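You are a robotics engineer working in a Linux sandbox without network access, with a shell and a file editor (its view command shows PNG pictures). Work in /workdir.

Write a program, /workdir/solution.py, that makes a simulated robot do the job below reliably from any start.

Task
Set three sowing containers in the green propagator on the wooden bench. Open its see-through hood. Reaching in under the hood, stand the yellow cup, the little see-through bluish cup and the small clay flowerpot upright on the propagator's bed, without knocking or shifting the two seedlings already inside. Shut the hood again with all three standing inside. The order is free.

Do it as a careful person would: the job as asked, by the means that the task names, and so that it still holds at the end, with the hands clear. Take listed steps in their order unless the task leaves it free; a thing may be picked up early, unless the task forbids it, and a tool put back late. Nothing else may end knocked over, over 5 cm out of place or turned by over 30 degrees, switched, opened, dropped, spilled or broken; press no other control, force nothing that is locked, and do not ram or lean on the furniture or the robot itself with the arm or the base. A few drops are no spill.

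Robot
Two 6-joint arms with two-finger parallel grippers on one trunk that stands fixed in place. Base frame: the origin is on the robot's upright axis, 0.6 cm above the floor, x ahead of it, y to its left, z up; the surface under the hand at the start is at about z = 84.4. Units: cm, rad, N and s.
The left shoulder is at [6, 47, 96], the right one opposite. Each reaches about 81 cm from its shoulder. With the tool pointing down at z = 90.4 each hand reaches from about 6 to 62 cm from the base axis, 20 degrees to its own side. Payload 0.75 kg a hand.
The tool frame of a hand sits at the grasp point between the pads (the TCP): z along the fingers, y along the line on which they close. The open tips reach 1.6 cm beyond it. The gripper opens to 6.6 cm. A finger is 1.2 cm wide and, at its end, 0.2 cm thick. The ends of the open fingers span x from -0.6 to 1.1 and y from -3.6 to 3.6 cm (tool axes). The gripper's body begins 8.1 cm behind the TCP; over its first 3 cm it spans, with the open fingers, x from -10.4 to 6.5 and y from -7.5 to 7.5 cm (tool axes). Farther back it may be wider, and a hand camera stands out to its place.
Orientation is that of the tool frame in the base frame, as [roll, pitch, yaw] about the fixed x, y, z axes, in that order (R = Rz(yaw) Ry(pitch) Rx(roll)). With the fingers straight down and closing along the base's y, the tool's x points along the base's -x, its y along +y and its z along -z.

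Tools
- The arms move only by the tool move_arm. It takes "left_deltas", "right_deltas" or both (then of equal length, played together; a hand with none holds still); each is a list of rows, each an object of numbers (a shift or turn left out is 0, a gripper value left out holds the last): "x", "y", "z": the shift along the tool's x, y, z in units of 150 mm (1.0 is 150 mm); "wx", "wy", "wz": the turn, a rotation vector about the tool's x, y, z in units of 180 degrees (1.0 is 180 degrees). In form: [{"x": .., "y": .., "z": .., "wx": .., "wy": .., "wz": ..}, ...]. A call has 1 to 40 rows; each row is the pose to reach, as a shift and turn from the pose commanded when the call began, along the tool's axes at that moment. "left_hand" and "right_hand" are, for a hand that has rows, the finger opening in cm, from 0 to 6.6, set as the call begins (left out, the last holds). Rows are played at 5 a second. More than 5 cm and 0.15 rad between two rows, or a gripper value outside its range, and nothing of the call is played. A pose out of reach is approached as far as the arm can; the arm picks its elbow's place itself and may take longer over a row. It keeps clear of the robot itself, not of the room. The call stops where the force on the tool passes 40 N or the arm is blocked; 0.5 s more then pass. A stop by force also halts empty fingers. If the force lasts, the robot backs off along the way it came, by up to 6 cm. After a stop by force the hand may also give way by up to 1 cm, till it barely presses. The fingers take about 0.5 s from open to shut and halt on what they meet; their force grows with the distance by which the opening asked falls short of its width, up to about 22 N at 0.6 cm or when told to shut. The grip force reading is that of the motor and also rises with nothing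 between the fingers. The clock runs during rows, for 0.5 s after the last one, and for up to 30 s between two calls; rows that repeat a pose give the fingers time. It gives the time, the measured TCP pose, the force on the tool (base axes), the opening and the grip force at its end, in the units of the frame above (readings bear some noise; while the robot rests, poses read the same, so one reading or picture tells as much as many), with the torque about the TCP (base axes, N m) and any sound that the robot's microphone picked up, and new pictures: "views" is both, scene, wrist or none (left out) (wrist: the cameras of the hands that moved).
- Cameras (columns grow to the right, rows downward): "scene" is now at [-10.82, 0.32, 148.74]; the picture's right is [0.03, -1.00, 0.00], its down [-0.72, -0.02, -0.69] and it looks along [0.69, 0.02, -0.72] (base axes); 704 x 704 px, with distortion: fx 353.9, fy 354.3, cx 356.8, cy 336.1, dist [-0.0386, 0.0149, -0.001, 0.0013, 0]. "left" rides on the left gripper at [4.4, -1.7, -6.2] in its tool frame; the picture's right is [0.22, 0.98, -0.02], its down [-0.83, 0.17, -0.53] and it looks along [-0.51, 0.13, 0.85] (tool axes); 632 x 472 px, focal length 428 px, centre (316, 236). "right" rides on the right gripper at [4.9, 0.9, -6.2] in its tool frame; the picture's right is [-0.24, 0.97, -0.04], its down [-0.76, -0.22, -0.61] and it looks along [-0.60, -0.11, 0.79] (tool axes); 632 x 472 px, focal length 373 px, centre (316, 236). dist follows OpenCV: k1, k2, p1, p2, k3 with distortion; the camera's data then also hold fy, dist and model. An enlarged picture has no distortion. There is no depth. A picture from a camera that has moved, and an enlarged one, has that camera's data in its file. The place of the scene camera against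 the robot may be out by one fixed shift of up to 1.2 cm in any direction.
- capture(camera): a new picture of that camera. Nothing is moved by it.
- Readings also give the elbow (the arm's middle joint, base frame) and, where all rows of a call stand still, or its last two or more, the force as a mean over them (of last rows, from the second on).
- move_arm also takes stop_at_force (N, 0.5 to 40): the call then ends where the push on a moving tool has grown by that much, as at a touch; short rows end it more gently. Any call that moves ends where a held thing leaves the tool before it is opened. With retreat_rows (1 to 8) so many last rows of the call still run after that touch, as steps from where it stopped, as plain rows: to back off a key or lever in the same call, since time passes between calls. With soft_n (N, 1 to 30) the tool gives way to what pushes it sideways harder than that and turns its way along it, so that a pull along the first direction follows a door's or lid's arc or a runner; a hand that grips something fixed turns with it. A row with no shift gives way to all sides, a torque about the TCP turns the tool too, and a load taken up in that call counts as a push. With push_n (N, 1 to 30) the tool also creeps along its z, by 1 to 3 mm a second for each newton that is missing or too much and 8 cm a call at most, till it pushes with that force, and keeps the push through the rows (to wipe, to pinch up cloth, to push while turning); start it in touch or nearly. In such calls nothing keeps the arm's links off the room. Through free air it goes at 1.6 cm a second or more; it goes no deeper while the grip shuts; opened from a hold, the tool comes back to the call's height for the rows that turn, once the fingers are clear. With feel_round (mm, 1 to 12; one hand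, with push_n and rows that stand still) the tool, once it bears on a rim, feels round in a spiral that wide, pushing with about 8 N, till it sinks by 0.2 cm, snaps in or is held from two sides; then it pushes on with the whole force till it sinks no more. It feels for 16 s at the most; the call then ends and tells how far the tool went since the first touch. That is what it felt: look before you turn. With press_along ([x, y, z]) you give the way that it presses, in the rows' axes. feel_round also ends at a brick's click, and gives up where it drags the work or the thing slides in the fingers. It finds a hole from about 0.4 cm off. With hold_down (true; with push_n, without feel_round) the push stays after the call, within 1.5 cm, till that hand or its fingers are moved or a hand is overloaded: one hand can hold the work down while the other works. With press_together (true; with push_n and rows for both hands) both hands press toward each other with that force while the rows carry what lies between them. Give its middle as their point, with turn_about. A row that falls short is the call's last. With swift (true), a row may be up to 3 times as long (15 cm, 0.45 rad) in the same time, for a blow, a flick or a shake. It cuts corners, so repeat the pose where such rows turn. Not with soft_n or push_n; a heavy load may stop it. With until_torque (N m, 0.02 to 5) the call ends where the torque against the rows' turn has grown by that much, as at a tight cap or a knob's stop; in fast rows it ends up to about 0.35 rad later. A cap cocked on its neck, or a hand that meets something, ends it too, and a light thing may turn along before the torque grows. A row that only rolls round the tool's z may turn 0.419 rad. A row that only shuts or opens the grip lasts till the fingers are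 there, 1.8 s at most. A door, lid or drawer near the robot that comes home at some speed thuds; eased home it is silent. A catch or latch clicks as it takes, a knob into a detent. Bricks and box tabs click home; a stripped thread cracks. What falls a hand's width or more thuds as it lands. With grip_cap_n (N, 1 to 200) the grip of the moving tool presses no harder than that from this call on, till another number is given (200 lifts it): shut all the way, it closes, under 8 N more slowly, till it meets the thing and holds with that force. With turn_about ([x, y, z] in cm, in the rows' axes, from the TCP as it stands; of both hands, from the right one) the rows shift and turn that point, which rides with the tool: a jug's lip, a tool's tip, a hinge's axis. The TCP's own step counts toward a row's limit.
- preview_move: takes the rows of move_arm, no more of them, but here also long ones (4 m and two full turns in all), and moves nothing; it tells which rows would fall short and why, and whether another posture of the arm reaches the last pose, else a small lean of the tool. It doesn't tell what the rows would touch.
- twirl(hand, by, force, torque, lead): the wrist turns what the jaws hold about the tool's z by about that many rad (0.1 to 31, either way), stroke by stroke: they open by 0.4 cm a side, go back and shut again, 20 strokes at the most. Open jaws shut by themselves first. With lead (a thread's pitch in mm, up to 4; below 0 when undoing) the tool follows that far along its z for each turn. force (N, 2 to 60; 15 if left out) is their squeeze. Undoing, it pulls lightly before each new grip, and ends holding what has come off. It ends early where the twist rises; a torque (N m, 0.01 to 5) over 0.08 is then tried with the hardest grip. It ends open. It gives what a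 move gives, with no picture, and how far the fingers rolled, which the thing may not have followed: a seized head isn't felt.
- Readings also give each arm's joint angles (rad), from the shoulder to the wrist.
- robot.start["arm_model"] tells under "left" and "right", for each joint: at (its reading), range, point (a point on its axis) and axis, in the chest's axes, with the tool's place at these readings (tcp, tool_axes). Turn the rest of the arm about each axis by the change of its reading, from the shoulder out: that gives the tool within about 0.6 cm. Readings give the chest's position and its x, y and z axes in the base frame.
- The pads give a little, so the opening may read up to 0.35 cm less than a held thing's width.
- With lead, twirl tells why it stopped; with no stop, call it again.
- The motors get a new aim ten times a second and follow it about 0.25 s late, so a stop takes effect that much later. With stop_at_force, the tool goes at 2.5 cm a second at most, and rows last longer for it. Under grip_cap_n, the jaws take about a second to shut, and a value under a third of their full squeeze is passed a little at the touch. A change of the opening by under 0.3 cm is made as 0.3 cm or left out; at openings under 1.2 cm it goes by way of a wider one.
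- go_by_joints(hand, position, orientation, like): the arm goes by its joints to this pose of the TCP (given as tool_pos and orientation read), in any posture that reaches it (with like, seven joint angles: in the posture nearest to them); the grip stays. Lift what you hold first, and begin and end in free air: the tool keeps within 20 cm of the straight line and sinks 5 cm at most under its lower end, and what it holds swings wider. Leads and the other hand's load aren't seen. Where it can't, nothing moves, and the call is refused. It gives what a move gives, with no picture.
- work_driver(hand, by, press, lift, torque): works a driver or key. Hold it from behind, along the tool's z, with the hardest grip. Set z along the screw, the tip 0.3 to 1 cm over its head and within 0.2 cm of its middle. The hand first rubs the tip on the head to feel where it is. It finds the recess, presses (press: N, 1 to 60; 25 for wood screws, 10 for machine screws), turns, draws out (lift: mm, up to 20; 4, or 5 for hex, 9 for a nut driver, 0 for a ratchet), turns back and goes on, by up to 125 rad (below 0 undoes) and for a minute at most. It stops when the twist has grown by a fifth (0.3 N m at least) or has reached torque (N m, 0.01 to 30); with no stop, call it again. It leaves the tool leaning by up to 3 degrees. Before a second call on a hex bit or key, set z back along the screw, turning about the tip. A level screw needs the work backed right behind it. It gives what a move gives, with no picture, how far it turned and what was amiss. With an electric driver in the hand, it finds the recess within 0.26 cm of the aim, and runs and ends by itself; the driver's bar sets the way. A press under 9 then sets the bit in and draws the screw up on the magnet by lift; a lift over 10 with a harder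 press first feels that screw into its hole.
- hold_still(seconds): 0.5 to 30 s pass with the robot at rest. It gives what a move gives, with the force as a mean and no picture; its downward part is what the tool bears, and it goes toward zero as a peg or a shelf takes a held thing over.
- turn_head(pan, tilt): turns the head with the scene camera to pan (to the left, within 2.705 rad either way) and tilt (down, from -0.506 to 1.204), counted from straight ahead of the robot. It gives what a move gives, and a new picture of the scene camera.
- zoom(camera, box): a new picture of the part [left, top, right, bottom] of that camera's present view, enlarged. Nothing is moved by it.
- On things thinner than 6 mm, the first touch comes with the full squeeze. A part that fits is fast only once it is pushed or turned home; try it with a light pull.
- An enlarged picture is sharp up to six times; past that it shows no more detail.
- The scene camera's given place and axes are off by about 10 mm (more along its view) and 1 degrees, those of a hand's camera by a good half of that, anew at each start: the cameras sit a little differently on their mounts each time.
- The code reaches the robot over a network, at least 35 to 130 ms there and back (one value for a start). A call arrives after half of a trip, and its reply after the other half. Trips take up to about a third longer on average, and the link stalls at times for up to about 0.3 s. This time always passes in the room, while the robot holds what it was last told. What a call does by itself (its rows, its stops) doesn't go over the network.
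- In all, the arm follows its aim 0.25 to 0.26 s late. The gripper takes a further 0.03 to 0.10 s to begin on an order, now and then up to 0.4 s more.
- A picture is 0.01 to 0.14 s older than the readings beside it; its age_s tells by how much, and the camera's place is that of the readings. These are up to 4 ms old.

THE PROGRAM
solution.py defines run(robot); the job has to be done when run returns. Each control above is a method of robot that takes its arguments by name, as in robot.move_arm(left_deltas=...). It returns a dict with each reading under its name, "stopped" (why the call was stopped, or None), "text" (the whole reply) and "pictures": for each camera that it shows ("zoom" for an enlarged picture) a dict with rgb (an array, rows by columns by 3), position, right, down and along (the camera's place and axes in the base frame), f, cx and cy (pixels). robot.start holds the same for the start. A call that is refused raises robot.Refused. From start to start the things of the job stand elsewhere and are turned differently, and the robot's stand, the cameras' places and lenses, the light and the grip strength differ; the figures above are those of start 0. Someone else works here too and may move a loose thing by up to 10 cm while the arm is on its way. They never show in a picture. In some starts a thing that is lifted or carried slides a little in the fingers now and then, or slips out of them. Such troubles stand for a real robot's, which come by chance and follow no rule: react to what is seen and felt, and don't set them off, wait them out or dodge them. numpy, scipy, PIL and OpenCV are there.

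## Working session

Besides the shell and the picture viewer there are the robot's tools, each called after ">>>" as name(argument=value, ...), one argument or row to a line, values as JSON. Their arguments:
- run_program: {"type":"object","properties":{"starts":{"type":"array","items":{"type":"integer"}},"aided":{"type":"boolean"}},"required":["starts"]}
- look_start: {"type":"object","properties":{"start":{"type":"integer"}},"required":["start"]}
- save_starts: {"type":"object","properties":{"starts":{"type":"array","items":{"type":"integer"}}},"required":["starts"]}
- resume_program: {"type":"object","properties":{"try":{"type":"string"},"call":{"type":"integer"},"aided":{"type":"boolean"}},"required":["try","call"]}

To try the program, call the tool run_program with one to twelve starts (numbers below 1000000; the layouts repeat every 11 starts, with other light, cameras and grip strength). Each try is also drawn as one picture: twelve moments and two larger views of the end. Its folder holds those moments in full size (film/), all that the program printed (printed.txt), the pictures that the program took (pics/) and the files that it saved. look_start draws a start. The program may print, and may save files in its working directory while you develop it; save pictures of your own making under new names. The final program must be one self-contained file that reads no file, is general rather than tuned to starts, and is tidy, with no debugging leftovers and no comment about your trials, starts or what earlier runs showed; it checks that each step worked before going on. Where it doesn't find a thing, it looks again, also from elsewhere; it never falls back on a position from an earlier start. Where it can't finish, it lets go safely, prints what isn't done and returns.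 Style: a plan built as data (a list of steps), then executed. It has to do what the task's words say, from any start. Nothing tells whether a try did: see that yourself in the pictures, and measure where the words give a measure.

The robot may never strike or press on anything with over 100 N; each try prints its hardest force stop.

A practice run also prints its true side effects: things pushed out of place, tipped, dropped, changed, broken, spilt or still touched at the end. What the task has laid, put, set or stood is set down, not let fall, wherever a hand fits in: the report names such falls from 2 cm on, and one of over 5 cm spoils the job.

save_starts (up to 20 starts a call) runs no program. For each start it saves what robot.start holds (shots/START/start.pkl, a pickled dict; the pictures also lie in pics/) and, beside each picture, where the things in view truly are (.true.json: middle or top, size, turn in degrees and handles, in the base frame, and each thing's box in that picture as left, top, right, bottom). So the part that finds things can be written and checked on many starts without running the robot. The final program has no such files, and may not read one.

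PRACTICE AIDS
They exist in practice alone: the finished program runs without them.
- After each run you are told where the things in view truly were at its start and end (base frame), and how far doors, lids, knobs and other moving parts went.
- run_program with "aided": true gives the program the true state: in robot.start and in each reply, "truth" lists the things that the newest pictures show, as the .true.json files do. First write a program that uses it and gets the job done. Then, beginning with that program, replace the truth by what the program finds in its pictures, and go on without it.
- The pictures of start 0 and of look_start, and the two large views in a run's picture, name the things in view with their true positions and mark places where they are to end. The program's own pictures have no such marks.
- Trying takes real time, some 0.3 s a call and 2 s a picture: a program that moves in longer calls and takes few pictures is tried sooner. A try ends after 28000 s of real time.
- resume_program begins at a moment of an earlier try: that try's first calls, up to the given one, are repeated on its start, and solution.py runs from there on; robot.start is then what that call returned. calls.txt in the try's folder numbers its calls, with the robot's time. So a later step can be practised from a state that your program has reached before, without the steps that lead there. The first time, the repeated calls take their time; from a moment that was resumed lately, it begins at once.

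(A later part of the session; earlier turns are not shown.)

View /workdir/pics/m.png

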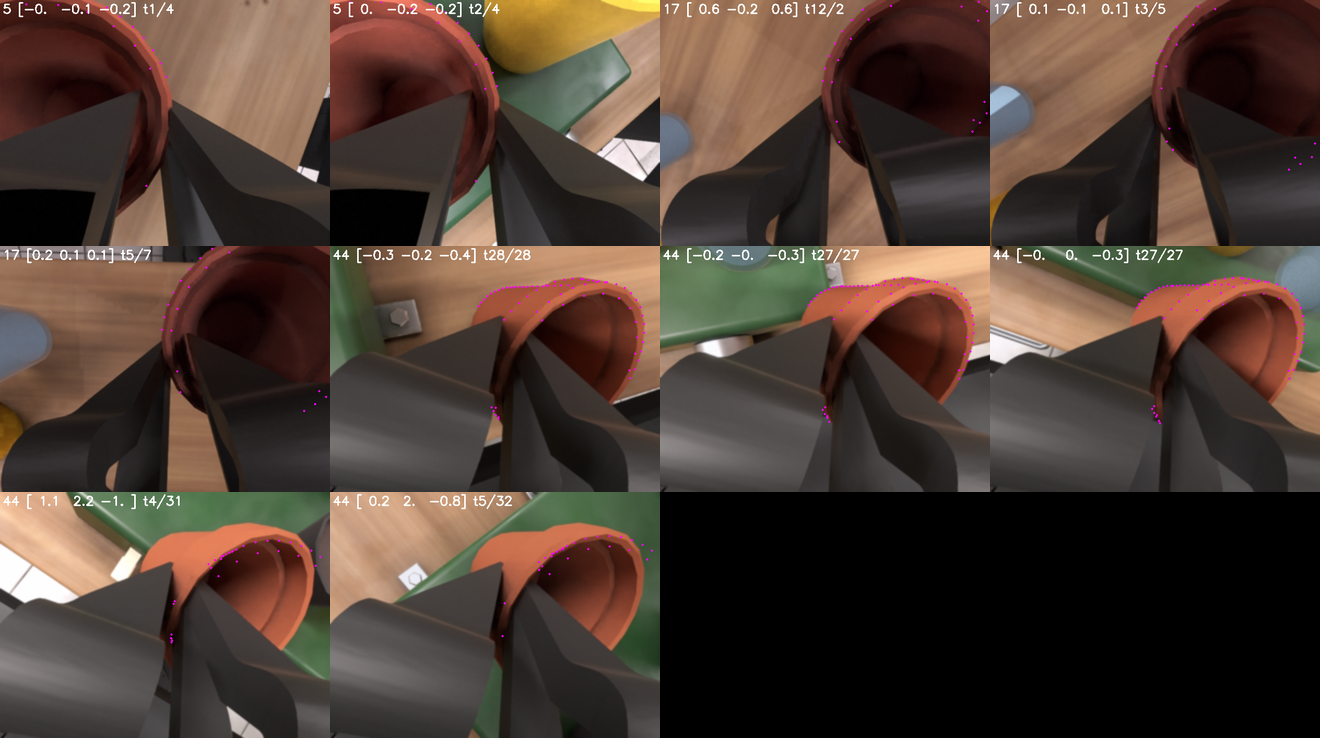

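```bash
cd /workdir && ls && wc -l src/*.py && cat build.sh && cat src/k_act.py
```

```text
build.sh
dev
mont.py
pics
runs
shots
sim2.sh
solution.py
src
start0
tab.py
   183 src/a_geometry.py
   240 src/b_vision.py
   247 src/c_things.py
   253 src/d_arm.py
   140 src/e_route.py
   168 src/f_find.py
    93 src/g_calibrate.py
   183 src/h_pots.py
   186 src/i_survey.py
   264 src/j_choose.py
   246 src/k_act.py
   115 src/l_run.py
  2318 total
#!/bin/bash
# build.sh [experiment]: with an experiment or "debug", keeps the debugging hooks
cd /workdir
if [ -z "$1" ]; then cat src/*.py | grep -v '^ *DEBUG(' > solution.py
elif [ "$1" = debug ]; then cat src/*.py dev/x_common.py > solution.py
else cat src/*.py dev/x_common.py "$1" > solution.py; fi
python3 -c "import ast;ast.parse(open('solution.py').read())" && wc -l solution.py
# --------------------------------------------------------------------------------------
# Steps that act
# --------------------------------------------------------------------------------------

FORK_OPENING, FORK_HOLD, FORK_BACK_OFF = 3.5, 1.5, 5.0
HOOD_SHUT_WITHIN, HOOD_OPEN_WITHIN = np.radians(1.2), np.radians(2.5)
HOOD_SHUT = 0.0
UPRIGHT_TURNS = np.array([turn(Z, heading) @ turn(X, roll) @ turn(Y, pitch) for heading, roll, pitch
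                          in grid(np.radians(np.arange(0, 360, 7.5)), *[(-0.08, 0, 0.08)] * 2)])


def hood_is_at(scene, angle):
    return abs(scene.hood_angle - angle) < (HOOD_OPEN_WITHIN if angle else HOOD_SHUT_WITHIN)


def choose_swing(job, angles):
    """The arm and tool frames that best carry the handle loosely between the fingers."""
    bar = spread_over(hood_frame(angles), HANDLE[None])[:, 0]
    options = []
    for arm, low, high, heading, roll in itertools.product(
            job.ready_arms, np.radians([15, 30, 42]), np.radians([35, 50, 60]),
            np.radians(np.arange(-30, 31, 10)), (np.pi / 2, -np.pi / 2)):
        tools = (shift(*bar.T) @ turn(Y, np.interp(angles, [0, HOOD_OPEN], [low, high]))
                 @ turn(Z, heading) @ turn(Y, np.pi / 2) @ turn(Z, roll) @ shift(x=-FINGER_TIP[X]))
        q, backed_off = arm.joints(tools), arm.joints(tools @ shift(z=-FORK_BACK_OFF))
        cost = posture_cost(np.vstack([q, backed_off[[0, -1]]])).max()
        if np.isfinite(cost) and is_smooth(q):
            gap = min(arm.clearance(backed_off[[i]], replace(job.scene, hood_angle=angles[i]),
                                    FORK_OPENING)[0] for i in (0, len(q) // 2, -1))
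            cost += tightness(gap) + 4 * abs(heading) + 2 * (abs(low - 0.5) + abs(high - 0.85))
            options.append((cost, arm, tools))
    cost, arm, tools = min(options, key=lambda option: option[0], default=(np.inf, None, None))
    DEBUG('swing', len(options), cost)
    if not np.isfinite(cost):
        raise Trouble("the hood's handle is out of reach")
    return arm, tools


def swing_hood(job, angle):
    """Opens or shuts the hood by its handle, and checks where it has got to."""
    on_bed = [pot for pot in job.scene.containers.values() if pot.middle[Z] > BED_HEIGHT
              and base_distance(pot.middle * [1, 1, 0]) <= 0]
    if angle < job.scene.hood_angle and not all(map(is_set, on_bed)):
        raise Trouble("a container is in the hood's way")
    overshoot = 0.0 if angle else -np.radians(1.2)
    park(job, *job.arms)
    arm, tools = choose_swing(job, np.linspace(job.scene.hood_angle, angle + overshoot, 25))
    arm.opening = FORK_OPENING
    go(arm, arm.joints(tools[0] @ shift(z=-FORK_BACK_OFF)), job.scene)
    arm.settle(tools[0] @ shift(z=-FORK_BACK_OFF))
    arm.engaged = True
    arm.slide(tools[0])
    arm.grip(FORK_HOLD)
    path = arm.joints(tools)
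    if not (arm.follow(path[:-3], 6.0, free=False) and arm.follow(path[-3:], 2.0, free=False)):
        raise Trouble(f"the hood jammed: {arm.reading['stopped']}")
    DEBUG('swung', arm.reading[arm.side + '_wrist_force'], arm.reading['text'][-150:] if 'sound' in arm.reading['text'] else '')
    job.note(hood_angle=angle)
    arm.grip(FORK_OPENING)
    arm.slide(tools[-1] @ shift(z=-FORK_BACK_OFF))
    arm.engaged = False
    park(job, arm)
    look_at_hood(job)
    if not hood_is_at(job.scene, angle):
        raise Trouble(f"the hood stands at {np.degrees(job.scene.hood_angle):.0f} degrees")


def look_from_hand(arm, guesses, spread, play):
    """The pot where the hand's camera shows it, near the first guess or another; or None.

    Its silhouette is sought too, with this much play (shift and turn) in the tool's frame.
    """
    def sureness(result):
        pot, fit = result
        change = motion_of(inverse(guesses[0].frame) @ pot.frame)
        return fit.support * overlap(view, colour, pot) - length(change * np.repeat([0.03, 0.4], 3))

    view = arm.view(coarse=True)
    colour = likeness(view, guesses[0].kind, arm.wood)
    view.tone = np.dstack([view.tone, np.float32(0.3 * colour)])
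    guesses = guesses + best_silhouettes(view, colour, guesses[0], arm.tool(), play)
    best = max((fit_pot(view, guess, spread) for guess in guesses), key=sureness)
    DEBUG('from hand', best[0], round(best[1].support, 2), round(overlap(view, colour, best[0]), 2))
    return best[0] if sureness(best) > 0.28 else None


def reach_for(job, arm, kind, spot):
    """Brings the open hand before a container, following it if it has been moved.

    Returns the pot as the hand sees it, and the grasp to take.
    """
    for _ in range(5):
        pot = job.scene.containers[kind]
        move, = moves_to([arm], pot, spot[None], job.scene)
        DEBUG('move', desc(move))
        if move.arm is None:
            raise Trouble(f"the {arm.side} hand can't take the {kind.name} where it is")
        arm.opening = PINCH_OPENING
        ready = move.grasp @ shift(z=-BACK_OFF)
        job.trying = (pot.frame @ move.grasp,)
        go(arm, arm.joints(pot.frame @ ready), job.scene)
        check_containers(job, [other for other in CONTAINERS if other != kind])
        go(arm, arm.joints(pot.frame @ ready), job.scene)
        arm.settle(pot.frame @ ready)
        spread = pot_spread(0.6, 0.2) if pot.tilt < 1 else LYING_SPREAD / 2
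        seen = look_from_hand(arm, [pot], spread)
        if seen is None:
            DEBUG('lost')
            break
        job.scene = job.scene.with_pot(seen)
        if length(seen.middle - pot.middle) < 1.0:
            arm.settle(seen.frame @ ready)
            return seen, move.grasp
    raise Trouble(f"the {kind.name} isn't where it seemed to be")


def check_load(arm):
    """Measures how the pot lies in the fingers; it may have swung or slid down in them."""
    slid = [arm.load.at(arm.tool() @ arm.taken @ shift(z=-down)) for down in (0, 0.8, 1.6)]
    held = look_from_hand(arm, slid + [arm.held], PINCHED_SPREAD, PINCHED_PLAY)
    if held:
        arm.load = held.at(inverse(arm.tool()) @ held.frame)
    pinched = held and arm.load.distance(FINGER_TIP) < 0.1
    if arm.width < EMPTY_WIDTH and not pinched:
        raise Trouble(f"the {arm.load.kind.name} isn't in the fingers")


def pick_up(job, arm, kind, spot):
    park(job, arm.other)
    job.confirmed.discard(kind)
    pot, grasp = reach_for(job, arm, kind, spot)
    arm.engaged = True
    arm.slide(pot.frame @ grasp)
    arm.settle(pot.frame @ grasp)
    arm.grip(0.0, 7)
    DEBUG('gripped', pot, arm.width)
    arm.taken = inverse(arm.tool()) @ pot.frame @ turn(Z, np.arctan2(-grasp[X, 3], grasp[Y, 3]))
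    arm.load = pot.at(arm.taken)
    arm.slide(shift(z=LIFT) @ pot.frame @ grasp, 4.0)
    check_load(arm)
    DEBUG('lifted', arm.width)


def ways_to_stand(arm, spot, turns, scene, worst=np.inf):
    """The tool frames, best first, that stand the held pot on a spot in one of these turns."""
    tilts = np.arccos(np.clip(turns[:, Z, Z], -1, 1))
    tools = (shift(*spot) @ shift(z=arm.load.foot_radius * np.sin(tilts) / 2) @ turns
             @ inverse(arm.load.frame))
    costs, joints = holding_cost(arm, tools, scene)
    costs += turning_cost(arm.q, joints) + (tilts / 0.06) ** 2
    DEBUG('stand costs', np.sort(costs)[:3], tilts[np.argsort(costs)[:3]])
    return tools[np.argsort(costs)[:(costs < worst).sum()]]


def nearest_rest(arm, scene):
    """The nearest spot of the bench or the bed on which the held pot can be stood, or None."""
    pot, scene = arm.held, scene.without(arm.load.kind)
    spots = ground_under(pot.foot + grid(*[np.arange(-20, 20.1)] * 2, [0]))
    on_bed = (np.abs(spots[:, :2]) + pot.foot_radius < BED_HALF - 0.5).all(1)
    on_bench = np.minimum(base_distance(spots), scene.clutter.room(spots)) > pot.radius + 1
    spots = spots[(on_bed | on_bench) & (gap_to_pots(pot, spots, scene) > 1.2)]
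    for index in peaks(spots, -length(spots - pot.foot), min(len(spots), 20), 2.5):
        if len(ways_to_stand(arm, spots[index], UPRIGHT_TURNS, scene, 8.0)):
            return spots[index]
    return None


def carry_route(arm, spot, scene):
    """The way on which the held pot comes to hang upright just over a spot."""
    tools = ways_to_stand(arm, spot, UPRIGHT_TURNS, scene)
    for slack, tool in itertools.product((0.1, 0.5, 1), tools[:12:4]):
        goal = arm.joints(shift(z=LIFT) @ tool)
        route = (level_route(arm, goal, scene, 1.7, slack) if arm.held.tilt < 0.6
                 else free_route(arm, goal, scene, 3.0, slack))
        DEBUG('carry route', slack, route is not None)
        if route is not None:
            return route
    raise Trouble(f"there is no way to its place for the {arm.load.kind.name}")


def is_slipping_out(arm):
    """Whether the held pot has slid so far that only the fingertips still have its rim."""
    was, now = (arm.load.height - local(frame, FINGER_TIP)[Z]
                for frame in (arm.taken, arm.load.frame))
    return now < min(was - 0.65, 0.5)


def carry(job, arm, kind, spot):
    """Carries the pot stretch by stretch, and finds a new way if it slides in the fingers."""
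    scene = job.scene.without(kind)
    for _ in range(5):
        rest = nearest_rest(arm, scene) if is_slipping_out(arm) else None
        if rest is not None and length(rest - arm.held.foot) < length(spot - arm.held.foot) - 6:
            raise Trouble(f"the {kind.name} has slid to the fingertips")
        route, load = carry_route(arm, spot, scene), arm.load
        DEBUG('route', arm.side, (arm.tool(route) @ arm.load.frame)[::len(route) // 8 + 1, :3, 3].round(0).tolist())
        job.trying = ()
        stretches = np.array_split(route, min(1 + len(route) // 25, 4))
        while stretches and length(arm.load.middle - load.middle) < 0.6:
            travel(arm, stretches.pop(0), scene, 10.0)
            check_load(arm)
        if not stretches:
            return
    raise Trouble(f"the {kind.name} keeps sliding in the fingers")


def set_down(job, arm, kind, spot):
    """Stands the held pot on the spot under it, lets go, and checks how it stands."""
    hanging = shift(*-arm.held.foot) @ arm.held.frame
    upright = turn(Z, np.arctan2(hanging[Y, X], hanging[X, X]))
    turns = frame_of(np.linspace(0, 1, 5)[:, None] * motion_of(hanging @ inverse(upright))) @ upright
    tools = ways_to_stand(arm, spot, turns, job.scene.without(kind))
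    tool = tools[0] if len(tools) else shift(*spot) @ hanging @ inverse(arm.load.frame)
    pot = arm.load.at(shift(*spot) @ upright)
    arm.settle(shift(z=LIFT / 2) @ tool)
    arm.slide(shift(z=-0.1) @ tool, 2.5, free=False)
    DEBUG('lowered', pot, (arm.tool() - tool)[:3, 3])
    arm.load, job.scene = None, job.scene.with_pot(pot)
    arm.grip(PINCH_OPENING / 2)
    arm.grip(PINCH_OPENING)
    DEBUG('released', pot)
    arm.slide(tool @ shift(z=-BACK_OFF))
    arm.engaged = False
    seen = look_from_hand(arm, [pot], pot_spread(0.6, 0.15))
    if seen is None:
        raise Trouble(f"the {kind.name} doesn't stand where it was set down")
    job.scene = job.scene.with_pot(seen)
    if is_set(seen):
        job.confirmed.add(kind)
    elif spot[Z] > 0:
        raise Trouble(f"the {kind.name} doesn't stand well on the bed")


def let_go(job, arm):
    """Lowers what a hand holds onto whatever is under it, opens the hand and draws it back."""
    pot, is_empty = arm.load and arm.held, arm.width < EMPTY_WIDTH
    arm.load, arm.engaged = None, False
    if pot:
        job.scene = job.scene.with_pot(pot)
    if not is_empty:
        if pot and pot.drop[Z, 3] < 0:
            arm.slide(pot.drop @ arm.tool(), 2.5, free=False)
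        arm.grip(PINCH_OPENING)
    arm.slide(arm.tool() @ shift(z=-BACK_OFF), free=False)
```

```bash
cd /workdir && cat src/h_pots.py src/l_run.py
```

```text
# --------------------------------------------------------------------------------------
# Finding the containers, the seedlings and whatever else stands about
# --------------------------------------------------------------------------------------

SURE, LIKELY = 0.58, 0.42
LYING_SPREAD = np.array([0.1, 1.5, 1.5, 0.2, 0.02, 0.04, 1e-5])
PINCHED_PLAY = np.array([0.6, 0.3, 0.6, 0.2, 0.2, 0.2])
PINCHED_SPREAD = np.array([0.35, 0.25, 0.3, 0.04, 0.1, 1e-5, 1e-5])


def pot_spread(along=0.0, up=0.0, tilt=0.0, size=0.0, stretch=0.0):
    return np.array([along, along, up, tilt, tilt, size, stretch]) + 1e-5


def fit_pot(view, pot, spread, search=True):
    """The pot where a view shows it, and the fit."""
    fit = fit_outline(view, lambda values: (pot.varied(values).outline(view.eye), view.frame),
                      spread, search)
    DEBUG(pot.kind.name, view if pot.kind != SEEDLING else Ellipsis, pot.varied(fit.values).outline(view.eye), None, fit)
    return pot.varied(fit.values), fit


def without_propagator(view, hood_angle):
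    """A copy of a view in which the propagator is left out."""
    view = view.copy()
    view.hide_hull(box_corners(BASE_LOW, BASE_HIGH), 2)
    view.hide_hull(place(hood_frame(hood_angle), box_corners(HOOD_LOW, HOOD_HIGH)), 2)
    return view


def without_nearer_pots(view, pot, scene):
    """A copy of a view in which the pots that stand before this one are left out."""
    view = view.copy()
    for other in scene.others(pot):
        if dot(pot.foot - other.foot, unit((pot.foot - view.eye) * [1, 1, 0])) > 2:
            view.hide_hull(place(other.frame, other.rings(count=16, grow=0.4)), 2)
    return view


def usual_tone(view, points):
    pixels = view.pixels(points)
    tones = view.at(view.tone, pixels[view.shows(pixels)])
    return np.median(tones, 0) if len(tones) > 60 else None


def wood_tone(view, hood_angle):
    """The tone of the bench's wood round the propagator; None where too little shows."""
    return usual_tone(without_propagator(view, hood_angle),
                      grid(np.arange(-18, 22, 1.5), np.arange(-70, 30, 1.5), [0]))


def blob_scores(view, image, centres, radius):
    """How much higher an image is within balls of this radius than round them."""
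    ring = radius * round_edge(1, 0, np.arange(12) * np.pi / 6)[:, :3] @ view.frame[:3, :3].T
    inside, shown = mean_at(view, image, centres[:, None] + np.vstack([0.3 * ring[::3], 0.7 * ring]))
    outside, _ = mean_at(view, image, centres[:, None] + 1.7 * ring)
    return (inside - outside) * np.minimum(2 * shown, 1)


def woodness(view, wood):
    """For each pixel, how much it has the wood's colour (0 to 1)."""
    return np.clip(1.7 - length((view.tone - wood) * [0.25, 1, 1]) / 0.14, 0, 1)


def likeness(view, kind, wood, shaded=True):
    """For each pixel, how much it has a container's colour (0 to 1)."""
    light, red, yellow = np.moveaxis(view.tone - wood, -1, 0)
    hue = wrap(np.arctan2(yellow, red) - np.arctan2(kind.tint[2], kind.tint[1]))
    light = light - np.clip(light, kind.tint[0] - shaded * kind.shade, kind.tint[0])
    return (1 - woodness(view, wood)) * np.exp(-(hue / 0.65) ** 4 - (light / 0.45) ** 4)


def container_guesses(view, kind, wood):
    """Pots, best first, where a view shows a patch of a container's colour and size."""
    feet = ground_under(grid(np.arange(-22, 50), np.arange(-110, 45), [0]))
    centres = feet + [0, 0, kind.radius * kind.height / 2]
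    image = (likeness(view, kind, wood) + 2 * likeness(view, kind, wood, shaded=False)) / 3
    scores = np.minimum(blob_scores(view, image - woodness(view, wood) / 2, centres, kind.radius),
                        2 * blob_scores(view, image, centres, kind.radius))
    return [kind.standing(feet[i]) for i in peaks(view.pixels(centres), scores, 3, 30)
            if scores[i] > 0.2]


def overlap(view, image, pot):
    """How well a pot's silhouette agrees with the high part of an image (0 to 1)."""
    hull = view.hull(place(pot.frame, pot.rings(count=24)))
    inside, near = np.zeros((2,) + image.shape, np.uint8)
    cv2.fillConvexPoly(inside, hull, 1)
    cv2.polylines(near, [hull], True, 1, 1 + int(0.3 * np.sqrt(inside.sum())))
    inside, near = inside > view.hidden, (near > inside) & (view.hidden == 0)
    return image[inside].sum() / (inside.sum() + image[near].sum() + 100)


def best_silhouettes(view, image, pot, pivot, play):
    """Two pots, moved by about this much in a pivot's frame, that best cover an image's high part."""
    def moved(u):
        return pot.at(pivot @ frame_of(u * play) @ inverse(pivot) @ pot.frame)

    def search():
        best = np.zeros((1, 6))
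        for scatter in (1.0, 0.7, 0.5, 0.3, 0.2):
            trials = np.vstack([best, RANDOM.normal(RANDOM.choice(best, 50), scatter)])
            scores = [overlap(view, image, moved(u)) - 0.003 * dot(u, u) for u in trials]
            best = trials[np.argsort(scores)[-5:]]
        return moved(best[-1])

    return [search(), search()]


def examine(view, pot, wood):
    """Makes out a container that is near its believed place, upright or on its side.

    Returns how sure that is (0 to 1) and the pot.
    """
    image = likeness(view, pot.kind, wood)

    def judged(guess, spread):
        found, fit = fit_pot(view, guess, spread)
        DEBUG('overlap', round(overlap(view, image, found), 2))
        return fit.support * overlap(view, image, found) * min(2 * fit.visible, 1), found

    results = [judged(pot, pot_spread(1.5, size=0.06))]
    if results[0][0] < SURE:
        lying = [pot.lying(ground_under(pot.foot), heading) for heading in np.arange(20) * np.pi / 10]
        lying.sort(key=lambda guess: -overlap(view, image, guess))
        results += [judged(guess, LYING_SPREAD) for guess in lying[:4]
                    if overlap(view, image, guess) > 0.25]
    return max(results, key=lambda result: result[0] - 0.04 * result[1].tilt)


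def seedling_scores(view, feet):
    """How much a view shows a dark, dull patch of a pot's size over each place on the bed."""
    bed = usual_tone(view, feet)
    if bed is None:
        return np.zeros(len(feet))
    light, red, yellow = np.moveaxis(view.tone - bed, -1, 0)
    dull = np.clip((red - yellow / 2) / 0.1, 0, 1) * np.clip(0.7 - light / 0.1, 0, 1)
    return blob_scores(view, dull, feet + [0, 0, 3.2], SEEDLING.radius)


def seedlings_in(views):
    """The two seedlings' pots, from several views of the bed."""
    feet = grid(np.arange(-9, 9.1, 0.5), np.arange(-17, 17.1, 0.5), [BED_HEIGHT])
    scores = np.mean([seedling_scores(view, feet) for view in views], 0)
    seedlings = []
    for index in peaks(feet, scores, 2, 5.5):
        guess = SEEDLING.standing(feet[index])
        fits = [fit_pot(view, guess, pot_spread(0.6, size=0.05))[1] for view in views]
        values = [fit.values for fit in fits if fit.support > 0.42 and fit.visible > 0.6]
        if scores[index] < 0.15 or len(values) < 2:
            raise Trouble("the seedlings can't be made out")
        seedlings.append(guess.varied(np.median(values, 0)))
    return tuple(seedlings)


def seen_through(view, scene, points):
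    """Whether a view shows the bench, or a container on it, behind each point."""
    wood = wood_tone(view, scene.hood_angle)
    if wood is None:
        return np.zeros(points.shape[:-1], bool)
    view = without_propagator(view, scene.hood_angle)
    bench = np.uint8(woodness(view, wood) > 0.5)
    for pot in scene.containers.values():
        if local(view.frame, pot.middle)[Z] > 10:
            wall = place(pot.frame, pot.rings((-0.1, 1.15), grow=1.2))
            cv2.fillConvexPoly(bench, view.hull(wall), 1)
    bench = cv2.morphologyEx(bench, cv2.MORPH_OPEN, np.ones((5, 5), np.uint8))
    pixels, rays = view.pixels(points), points - view.eye
    return (-rays[..., Z] > 0.35 * length(rays)) & view.shows(pixels) & (view.at(bench, pixels) > 0)


def map_clutter(views, scene):
    """What stands where no wood shows, as high and as overhanging as the views allow."""
    centres = Clutter.centres()
    free = np.any([seen_through(view, scene, centres) for view in views], 0)
    patches, _ = ndimage.label(ndimage.binary_closing(free[..., 0], np.ones((2, 2))))
    bare = patches == 1 + np.argmax(np.bincount(patches.ravel(), minlength=2)[1:])
    beside = base_distance(centres[:, :, 0]) > 2.5
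    standing = ndimage.binary_opening(~bare & (np.cumsum(bare, X) > 2) & beside, np.ones((2, 2)))
    columns = standing[..., None] & (np.cumsum(free, Z) == 0)
    return Clutter(ndimage.maximum_filter(columns, (9, 9, 1)) & beside[..., None] & ~free, bare)


# --------------------------------------------------------------------------------------
# The plan
# --------------------------------------------------------------------------------------

ATTEMPTS = 10


class Step:
    """One thing to do: what it is called, and the action with its arguments."""

    def __init__(self, title, action, *arguments):
        self.title, self.action, self.arguments = title, action, arguments


def looking_plan(job):
    """How to find out how things stand, and what is left of getting to know the bench."""
    plan = []
    if not job.scene:
        plan += [Step("swing the arms aside", swing_arms_aside),
                 Step("find the propagator", locate_propagator)]
    if not (job.scene and job.scene.seedlings):
        plan += [Step("calibrate the arms and find the seedlings", calibrate_arms)]
    plan += [Step("take the hands clear", park, *job.arms), Step("look at the hood", look_at_hood)]
    plan += [Step(f"find the {kind.name}", look_for_container, kind) for kind in CONTAINERS]
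    if not job.surveyed:
        plan += [Step("look round the containers", look_round_containers)]
    return plan


def hood_steps(scene, angle):
    title = "open the hood" if angle else "shut the hood"
    return [] if hood_is_at(scene, angle) else [Step(title, swing_hood, angle)]


def moving_steps(kind, move):
    where = "the bed" if move.spot[Z] else "a handier place on the bench"
    return (moving_steps(kind, move.stopover) if move.stopover else []) + [
        Step("check where the containers are", check_containers),
        Step(f"pick up the {kind.name}", pick_up, move.arm, kind, move.spot),
        Step(f"carry it to {where}", carry, move.arm, kind, move.spot),
        Step("stand it there", set_down, move.arm, kind, move.spot)]


def work_plan(job):
    """What is left of the job, as things were last seen."""
    scene, arms, plan = job.scene, job.ready_arms, []
    kinds = [kind for kind in CONTAINERS if not is_set(scene.containers[kind])]
    if kinds:
        open_angle = scene.hood_angle if hood_is_at(scene, HOOD_OPEN) else HOOD_OPEN - 0.01
        for kind in kinds:
            move = rescue_move(arms, scene.containers[kind], replace(scene, hood_angle=open_angle))
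            if move:
                plan += hood_steps(scene, HOOD_SHUT) + moving_steps(kind, move)
                scene = replace(scene, hood_angle=HOOD_SHUT)
                scene = scene.with_pot(scene.containers[kind].at(shift(*move.spot)))
        plan += hood_steps(scene, HOOD_OPEN)
        scene = replace(scene, hood_angle=open_angle)
        for pot, move in choose_moves(arms, [scene.containers[kind] for kind in kinds], scene):
            DEBUG('planned', pot.kind.name, desc(move))
            plan += moving_steps(pot.kind, move)
        plan += [Step("take the hands clear", park, *job.arms),
                 Step("check that all three stand on the bed", check_containers)]
    return plan + hood_steps(scene, HOOD_SHUT)


def unloading_plan(job):
    """How to stand a pot that is still in a hand on the nearest free place."""
    plan = []
    for arm in job.arms:
        spot = nearest_rest(arm, job.scene) if arm.load and arm.width > EMPTY_WIDTH else None
        if spot is not None:
            plan += [Step("carry it to the nearest free place", carry, arm, arm.load.kind, spot),
                     Step("stand it there", set_down, arm, arm.load.kind, spot)]
    return plan


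def releasing_plan(job):
    plan = [Step("let go", let_go, arm) for arm in job.arms if arm.engaged]
    return plan + ([Step("take the hands clear", park, *job.arms)] if job.scene else [])


def execute(job, planner):
    """Builds a plan and carries it out step by step; tells whether every step worked."""
    title = "plan the next steps"
    try:
        for step in planner(job):
            title = step.title
            DEBUG('STEP', step.title, job)
            step.action(job, *step.arguments)
        return True
    except (Trouble, job.robot.Refused, ValueError, cv2.error) as trouble:
        print(f"Couldn't {title}: {trouble}.")
        DEBUG('TROUBLE', f"Couldn't {title}: {trouble}.", '' if isinstance(trouble, Trouble) else __import__('traceback').format_exc())
        job.shun_grasp()
        return False


def left_undone(job):
    pots = job.scene.containers if job.scene else {}
    undone = [f"the {kind.name} isn't standing on the bed" for kind in CONTAINERS
              if kind not in pots or not is_set(pots[kind])]
    if job.scene and not hood_is_at(job.scene, HOOD_SHUT):
        undone.append("the hood isn't shut")
    return undone


def run(robot):
    job = Job(robot)
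    for _ in range(ATTEMPTS):
        if execute(job, looking_plan) and execute(job, work_plan):
            break
        execute(job, unloading_plan)
        execute(job, releasing_plan)
    undone = left_undone(job)
    print(f"Not done: {'; '.join(undone)}." if undone else "All three stand under the shut hood.")
```

```bash
cd /workdir && cat src/a_geometry.py src/c_things.py
```

```text
import copy
import itertools
from dataclasses import dataclass, field, replace

import cv2
import numpy as np
from scipy import ndimage
from scipy.sparse import csgraph
from scipy.spatial.transform import Rotation

# --------------------------------------------------------------------------------------
# Frames (4 x 4 matrices, singly or in stacks; cm and rad)
# --------------------------------------------------------------------------------------

X, Y, Z = 0, 1, 2


def turn(axis, angle):
    """The frame turned about one of its axes."""
    angle = np.asarray(angle, float)
    frame = np.tile(np.eye(4), angle.shape + (1, 1))
    i, j = (axis + 1) % 3, (axis + 2) % 3
    frame[..., i, i] = frame[..., j, j] = np.cos(angle)
    frame[..., j, i] = np.sin(angle)
    frame[..., i, j] = -frame[..., j, i]
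    return frame


def shift(x=0.0, y=0.0, z=0.0):
    """The frame shifted along its axes."""
    offset = np.stack(np.broadcast_arrays(x, y, z), -1)
    frame = np.tile(np.eye(4), offset.shape[:-1] + (1, 1))
    frame[..., :3, 3] = offset
    return frame


def frame_of(motion):
    """The frame for six numbers: a shift and a rotation vector."""
    motion = np.array(motion, float)
    frame = shift(motion[..., 0], motion[..., 1], motion[..., 2])
    frame[..., :3, :3] = Rotation.from_rotvec(motion[..., 3:6]).as_matrix()
    return frame


def motion_of(frame):
    """The shift and rotation vector of a frame."""
    rotation = Rotation.from_matrix(frame[..., :3, :3]).as_rotvec()
    return np.concatenate([frame[..., :3, 3], rotation], -1)


def inverse(frame):
    return np.linalg.inv(frame)


def place(frame, points):
    """Points given in a frame, in the frame's parent."""
    return np.asarray(points, float) @ frame[:3, :3].T + frame[:3, 3]


def spread_over(frames, points):
    """The same points given in each of a stack of frames, in the frames' parent."""
    return points @ frames[..., :3, :3].mT + frames[..., None, :3, 3]


def local(frame, points):
    """Points given in a frame's parent, in the frame."""
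    return (np.asarray(points, float) - frame[:3, 3]) @ frame[:3, :3]


def dot(a, b):
    return np.einsum("...i,...i", a, b)


def length(vectors):
    return np.sqrt(dot(vectors, vectors))


def unit(vectors):
    return vectors / np.maximum(length(vectors), 1e-9)[..., None]


def wrap(angle):
    return (angle + np.pi) % (2 * np.pi) - np.pi


def grid(*axes):
    """All combinations of the axes' values, as rows."""
    return np.stack(np.meshgrid(*axes, indexing="ij"), -1).reshape(-1, len(axes)).astype(float)


def slopes(function, x, step=1e-4):
    """The function's value at x, and its derivatives along a new last axis."""
    value = function(x)
    return value, np.stack([(function(x + d) - value) / step for d in step * np.eye(len(x))], -1)


def box_distance(points, low, high):
    beyond = np.maximum(np.asarray(low) - points, points - np.asarray(high))
    most = np.maximum(np.maximum(beyond[..., X], beyond[..., Y]), beyond[..., Z])
    return length(np.maximum(beyond, 0)) + np.minimum(most, 0)


def rod_distance(points, start, end):
    along, offsets = end - start, points - start
    share = np.clip(dot(offsets, along) / dot(along, along), 0, 1)
    return length(offsets - share[..., None] * along)


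# --------------------------------------------------------------------------------------
# The arms' kinematics and shape
# --------------------------------------------------------------------------------------

SIDES = {"left": 1, "right": -1}
UPPER_ARM, FOREARM, HAND, ELBOW_BEND = 30.585, 30.0, 19.98, 0.196
JOINT_RANGE = np.array([[-2.2, 2.2], [-1.65, 1.17], [0.36, 2.98],
                        [-2.93, 2.93], [-1.72, 2.05], [-2.93, 2.93]])
WRIST_TO_TOOL = shift(x=HAND) @ turn(Y, np.pi / 2)

# Balls (x, y, z, radius) that cover one finger, from its pad outward, and the gripper's body.
FINGER_BALLS = np.array([(0.25, 0.1, 1.2, 0.5)] + [
    (0.15 + side * x, y, z, radius) for side in (1, -1) for x, y, z, radius in
    [(0.6, 0.3, 0.0, 0.55), (1.15, 0.6, -1.5, 0.75), (1.65, 0.9, -3.2, 1.0),
     (1.7, 1.0, -5.0, 1.2)]])
FINGER_HULL = np.array([(x, y, z) for xs, ys, z in [((-0.3, 0.8), (0, 0.2), 1.6),
                                                    ((-2.6, 2.2), (0.4, 2.3), -4.4),
                                                    ((1.5, 2.9), (0.4, 2.3), -4.6)]
                        for x in xs for y in ys])
BODY_BALLS = np.array(
    [(x, y, -7.9, 1.75) for x in (-0.9, 0.9) for y in (-6.4, -3.8, -1.3, 1.3, 3.8, 6.4)]
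    + [(-2.8, 0, -8.7, 1.6), (-1.6, 0, -10.8, 3.0), (-5.5, 0, -11.7, 2.0), (-9, 1, -11, 2.6),
       (-9, -1, -11, 2.6), (0, 0, -14.5, 3.3), (0, 0, -17.5, 3.4)])


def links(q):
    """The elbow's and wrist's places and the tool's frame, from the shoulder, at joints q."""
    q = np.moveaxis(np.asarray(q, float), -1, 0)
    elbow = turn(Z, q[0]) @ turn(Y, q[1] + ELBOW_BEND) @ shift(z=UPPER_ARM)
    wrist = elbow @ turn(Y, q[2] - ELBOW_BEND - np.pi / 2) @ shift(x=FOREARM)
    tool = wrist @ turn(X, q[3]) @ turn(Y, q[4]) @ turn(X, q[5]) @ WRIST_TO_TOOL
    return elbow[..., :3, 3], wrist[..., :3, 3], tool


def joints_for(tool):
    """Joint angles for a tool frame, with the wrist bent as at the start; NaN if none."""
    wrist = tool @ inverse(WRIST_TO_TOOL)
    x, y, z = np.moveaxis(wrist[..., :3, 3], -1, 0)
    span = x * x + y * y + z * z
    with np.errstate(invalid="ignore"):
        lift = np.arccos((UPPER_ARM ** 2 + span - FOREARM ** 2) / (2 * UPPER_ARM * np.sqrt(span)))
        fold = np.arccos((span - UPPER_ARM ** 2 - FOREARM ** 2) / (2 * UPPER_ARM * FOREARM))
        q = [np.arctan2(y, x), np.arctan2(np.hypot(x, y), z) - lift - ELBOW_BEND, fold + ELBOW_BEND]
        rest = turn(Y, np.pi / 2 - q[1] - q[2]) @ turn(Z, -q[0]) @ wrist
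        q += [np.arctan2(rest[..., 1, 0], -rest[..., 2, 0]),
              np.arccos(np.clip(rest[..., 0, 0], -1, 1)),
              np.arctan2(rest[..., 0, 1], rest[..., 0, 2])]
    return np.stack(q, -1)


def in_range(q, spare=0.0):
    return ((q >= JOINT_RANGE[:, 0] + spare) & (q <= JOINT_RANGE[:, 1] - spare)).all(-1)


def loads(q):
    """Roughly the torque (N m) that the arm's own weight puts on each joint."""
    q = np.asarray(q, float)
    elbow, wrist, tool = links(q)
    hand = tool[..., :3, 3] - 10.5 * tool[..., :3, Z] - 1.5 * tool[..., :3, X]
    forearm = 0.4 * elbow + 0.6 * wrist
    across = turn(Z, q[..., 0])[..., :3, Y]
    along = unit(wrist - elbow)
    wrist_axis = np.cos(q[..., 3:4]) * across + np.sin(q[..., 3:4]) * np.cross(along, across)

    def about(axis, *weighted_levers):
        return (np.cross(sum(weighted_levers), [0, 0, -0.0981]) * axis).sum(-1)

    return np.stack([0 * q[..., 0],
                     about(across, 0.55 * elbow, 0.75 * forearm, 0.75 * hand),
                     about(across, 0.75 * (forearm - elbow), 0.75 * (hand - elbow)),
                     about(along, 0.75 * (hand - wrist)),
                     about(wrist_axis, 0.75 * (hand - wrist)),
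                     about(tool[..., :3, Z], 0.75 * (hand - wrist))], -1)


# --------------------------------------------------------------------------------------
# The things of the job. The world's frame is the propagator's: it lies on the bench
# under the middle of the bed, with x toward the hinge and z up.
# --------------------------------------------------------------------------------------

BED_HEIGHT, BED_HALF = 5.0, np.array([11.0, 19.0])
BASE_LOW, BASE_HIGH = np.array([-13.0, -21.0, 0.0]), np.array([13.0, 21.0, BED_HEIGHT])
BASE_ROUNDING, CONTROLS_DEPTH = 0.6, 2.8
HOOD_LOW, HOOD_HIGH = np.array([-12.5, -20.5, 5.2]), np.array([12.5, 20.5, 20.1])
HINGE, HANDLE = np.array([12.8, 0.0, 6.0]), np.array([-15.75, 0.0, 12.05])
HANDLE_HALF, HANDLE_RADIUS, HOOD_WALL = 5.0, 0.48, 0.3
HOOD_OPEN = np.radians(48)


def box_corners(low, high):
    return grid(*zip(low, high))


def box_edges(low, high):
    """The twelve edges of a box, each as its two ends."""
    return [(a, b) for a, b in itertools.combinations(box_corners(low, high), 2)
            if (a != b).sum() == 1]


def hood_frame(angle):
    return shift(*HINGE) @ turn(Y, angle) @ shift(*-HINGE)


def base_outline(eye):
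    low, high = BASE_LOW + BASE_ROUNDING, BASE_HIGH - BASE_ROUNDING
    return np.vstack([edge for a, b in box_edges(low, high) for edge in
                      rod_edges(a, b, BASE_ROUNDING, eye, 4 + int(length(b - a) / 2),
                                a + b - low - high)])


def hood_outline(angle, eye):
    eye = local(hood_frame(angle), eye)
    edges = [straight_edge(a, b, int(length(b - a) / 2), 0.5)
             for a, b in box_edges(HOOD_LOW, HOOD_HIGH)]
    bar = np.array([0, HANDLE_HALF - 1, 0])
    edges += rod_edges(HANDLE - bar, HANDLE + bar, HANDLE_RADIUS, eye, 10)
    for y in (HANDLE_HALF, -HANDLE_HALF):
        edges += rod_edges(HANDLE + [1, y, 0], HANDLE + [2.8, y, 0], HANDLE_RADIUS, eye, 4)
    return carried(hood_frame(angle), np.vstack(edges))


def propagator_outline(angle, eye):
    return np.vstack([base_outline(eye), hood_outline(angle, eye)])


def base_distance(points):
    return box_distance(points, BASE_LOW - [CONTROLS_DEPTH, 0, 0], BASE_HIGH)


def ground_under(points):
    """Points dropped onto the bench or the bed."""
    points = points * [1, 1, 0]
    points[..., Z] = BED_HEIGHT * (box_distance(points, BASE_LOW, BASE_HIGH) <= 0)
    return points


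def hood_distance(points, angle):
    """The distance from the hood's walls and roof."""
    points = local(hood_frame(angle), points)
    points[..., :2] = np.abs(points[..., :2])
    return np.min([box_distance(points, np.where(axis, HOOD_HIGH - HOOD_WALL, HOOD_LOW), HOOD_HIGH)
                   for axis in np.eye(3)], 0)


def handle_distance(points, angle):
    half = np.array([0, HANDLE_HALF, 0]) + HANDLE_RADIUS
    return box_distance(local(hood_frame(angle), points), HANDLE - half,
                        np.r_[HOOD_LOW[X], HANDLE[1:]] + half)


@dataclass(frozen=True)
class Kind:
    """A kind of conical pot. Its true size is measured; its proportions are these."""
    name: str
    radius: float   # typical, at the rim
    height: float   # in rim radii
    profile: tuple  # cones, each (height, radius) below and above, as shares of the rim's
    wall: float     # its thickness in cm
    tint: tuple     # its tone less that of the bench's wood
    shade: float    # how much darker its inside may be
    heavy: bool = False

    def standing(self, foot):
        return Pot(self, shift(*foot), self.radius, self.radius * self.height)


CONTAINERS = (
    Kind("yellow cup", 3.82, 2.63, ((0, 0.785, 1, 1),), 0.32, (-0.15, 0.0, 0.73), 0.7),
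    Kind("bluish cup", 3.03, 2.0, ((0, 0.807, 1, 1),), 0.3, (0.0, -0.41, -0.44), 0.15),
    Kind("clay flowerpot", 3.8, 1.75, ((0, 0.704, 0.8, 0.925), (0.8, 0.99, 1, 1)), 0.4,
         (-0.43, 0.45, 0.15), 0.7, heavy=True))
SEEDLING = Kind("seedling", 3.3, 1.9, ((0, 0.72, 1, 1),), 0.2, (-0.6, -0.3, -0.35), 0.0)


@dataclass(frozen=True, eq=False)
class Pot:
    """A container or a seedling's pot; its frame lies in the middle of its foot."""
    kind: Kind
    frame: np.ndarray
    radius: float
    height: float

    @property
    def foot(self):
        return self.frame[:3, 3]

    @property
    def middle(self):
        return place(self.frame, [0, 0, self.height / 2])

    @property
    def foot_radius(self):
        return self.radius * self.kind.profile[0][1]

    @property
    def tilt(self):
        return np.arccos(np.clip(self.frame[Z, Z], -1, 1))

    @property
    def drop(self):
        """The shift that brings it down onto the bench or the bed."""
        wall = place(self.frame, self.rings(count=24))
        return shift(z=ground_under(self.middle)[Z] - wall[:, Z].min())

    def at(self, frame):
        return replace(self, frame=frame)

    def lying(self, ground, heading):
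        """The pot on its side, with its middle over a point of the ground."""
        taper = np.arctan2(self.radius - self.foot_radius, self.height)
        return self.at(shift(*ground) @ shift(z=self.radius_at(self.height / 2)) @ turn(Z, heading)
                       @ turn(Y, np.pi / 2 - taper) @ shift(z=-self.height / 2))

    def resting(self):
        """The pot standing or lying on what is under it, whichever it is nearer to."""
        ground, (x, y, _) = ground_under(self.middle), self.frame[:3, Z]
        return self.at(shift(*ground)) if self.tilt < 0.7 else self.lying(ground, np.arctan2(y, x))

    def varied(self, values):
        """The pot shifted (three values), tilted about its rim (two), scaled and stretched."""
        rim = shift(z=self.height)
        return Pot(self.kind, self.frame @ rim @ frame_of([*values[:5], 0]) @ inverse(rim),
                   self.radius * (1 + values[5]), self.height * (1 + values[5] + values[6]))

    def radius_at(self, z):
        return np.interp(z, [0, self.height], [self.foot_radius, self.radius])

    def distance(self, points):
        points = local(self.frame, points)
        z = points[..., Z]
        out = length(points[..., :2]) - self.radius_at(z)
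        up = np.maximum(z - self.height, -z)
        return np.hypot(np.maximum(out, 0), np.maximum(up, 0)) + np.minimum(np.maximum(out, up), 0)

    def rings(self, shares=(0, 0.5, 1), count=10, grow=0.0):
        """Points round its wall, in its own frame."""
        angles = np.arange(count) * 2 * np.pi / count
        return np.vstack([round_edge(self.radius_at(z) + grow, z, angles)[:, :3]
                          for z in np.multiply(shares, self.height)])

    def outline(self, eye):
        eye = local(self.frame, eye)
        facing, far = np.arctan2(eye[Y], eye[X]), length(eye[:2])
        cones = np.multiply(self.kind.profile, [self.height, self.radius] * 2)
        edges = []
        for z0, r0, z1, r1 in cones:
            half = np.arccos(np.clip((r0 + (r1 - r0) * (eye[Z] - z0) / (z1 - z0)) / far, -1, 0.98))
            angles = facing + half * np.linspace(-1, 1, 20)
            weight, count = np.clip((half - 0.6) / 0.6, 0, 1), 2 + round(13 * (z1 - z0) / self.height)
            low, high = round_edge(r0, z0, angles, weight), round_edge(r1, z1, angles)
            edges += [low] + [straight_edge(low[i, :3], high[i, :3], count, weight) for i in (0, -1)]
        around = np.linspace(-np.pi, np.pi, 48, endpoint=False)
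        from_above = eye[Z] > self.height
        edges.append(round_edge(self.radius, self.height, facing + around,
                                from_above | (np.abs(around) < half)))
        edges.append(round_edge(self.radius - self.kind.wall, self.height, facing + around[::2],
                                0.6 * from_above))
        return carried(self.frame, np.vstack(edges))


class Clutter:
    """Whatever else stands on the bench, as filled cells of a grid over it."""
    CORNER, CELL, SHAPE = np.array([-30.0, -150.0, 0.0]), 1.5, (64, 140, 32)

    def __init__(self, filled, bare):
        self.filled, self.bare = filled, bare
        self.distances = self.CELL * ndimage.distance_transform_edt(~filled)
        self.rooms = self.CELL * ndimage.distance_transform_edt(bare)

    @classmethod
    def centres(cls):
        return cls.CORNER + cls.CELL * np.moveaxis(np.indices(cls.SHAPE), 0, -1)

    def look_up(self, table, points):
        cells = np.moveaxis((points - self.CORNER) / self.CELL, -1, 0)[:table.ndim]
        return ndimage.map_coordinates(table, cells, order=1, mode="nearest")

    def distance(self, points):
        outside = box_distance(points, self.CORNER, self.CORNER + self.CELL * np.array(self.SHAPE))
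        return np.hypot(self.look_up(self.distances, points), np.maximum(outside, 0))

    def room(self, points):
        """How far the bench was seen to be bare round these points."""
        return self.look_up(self.rooms, points)


@dataclass(frozen=True)
class Scene:
    """What the arms have to keep clear of."""
    hood_angle: float = 0.0
    containers: dict = field(default_factory=dict)
    seedlings: tuple = ()
    clutter: Clutter = None
    awkward: tuple = ()  # tool frames at which something didn't work

    def with_pot(self, pot):
        """The scene with a container resting where it was last seen."""
        return replace(self, containers={**self.containers, pot.kind: pot.resting()})

    def without(self, *kinds):
        return replace(self, containers={kind: pot for kind, pot in self.containers.items()
                                         if kind not in kinds})

    def others(self, pot):
        return [*self.seedlings, *self.without(pot.kind).containers.values()]

    def support_distance(self, points):
        return np.minimum(points[..., Z], base_distance(points))

    def thing_distance(self, points):
        """The distance from all but bench and base, less an allowance for delicate things."""
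        distances = [hood_distance(points, self.hood_angle),
                     handle_distance(points, self.hood_angle)]
        distances += [pot.distance(points) for pot in self.containers.values()]
        for pot in self.seedlings:
            leaves = place(pot.frame, [0, 0, pot.height + 1.5])
            distances += [pot.distance(points) - 0.5, length(points - leaves) - 2.5]
        if self.clutter:
            distances.append(self.clutter.distance(points) - 1.5)
        return np.min(distances, 0)
```

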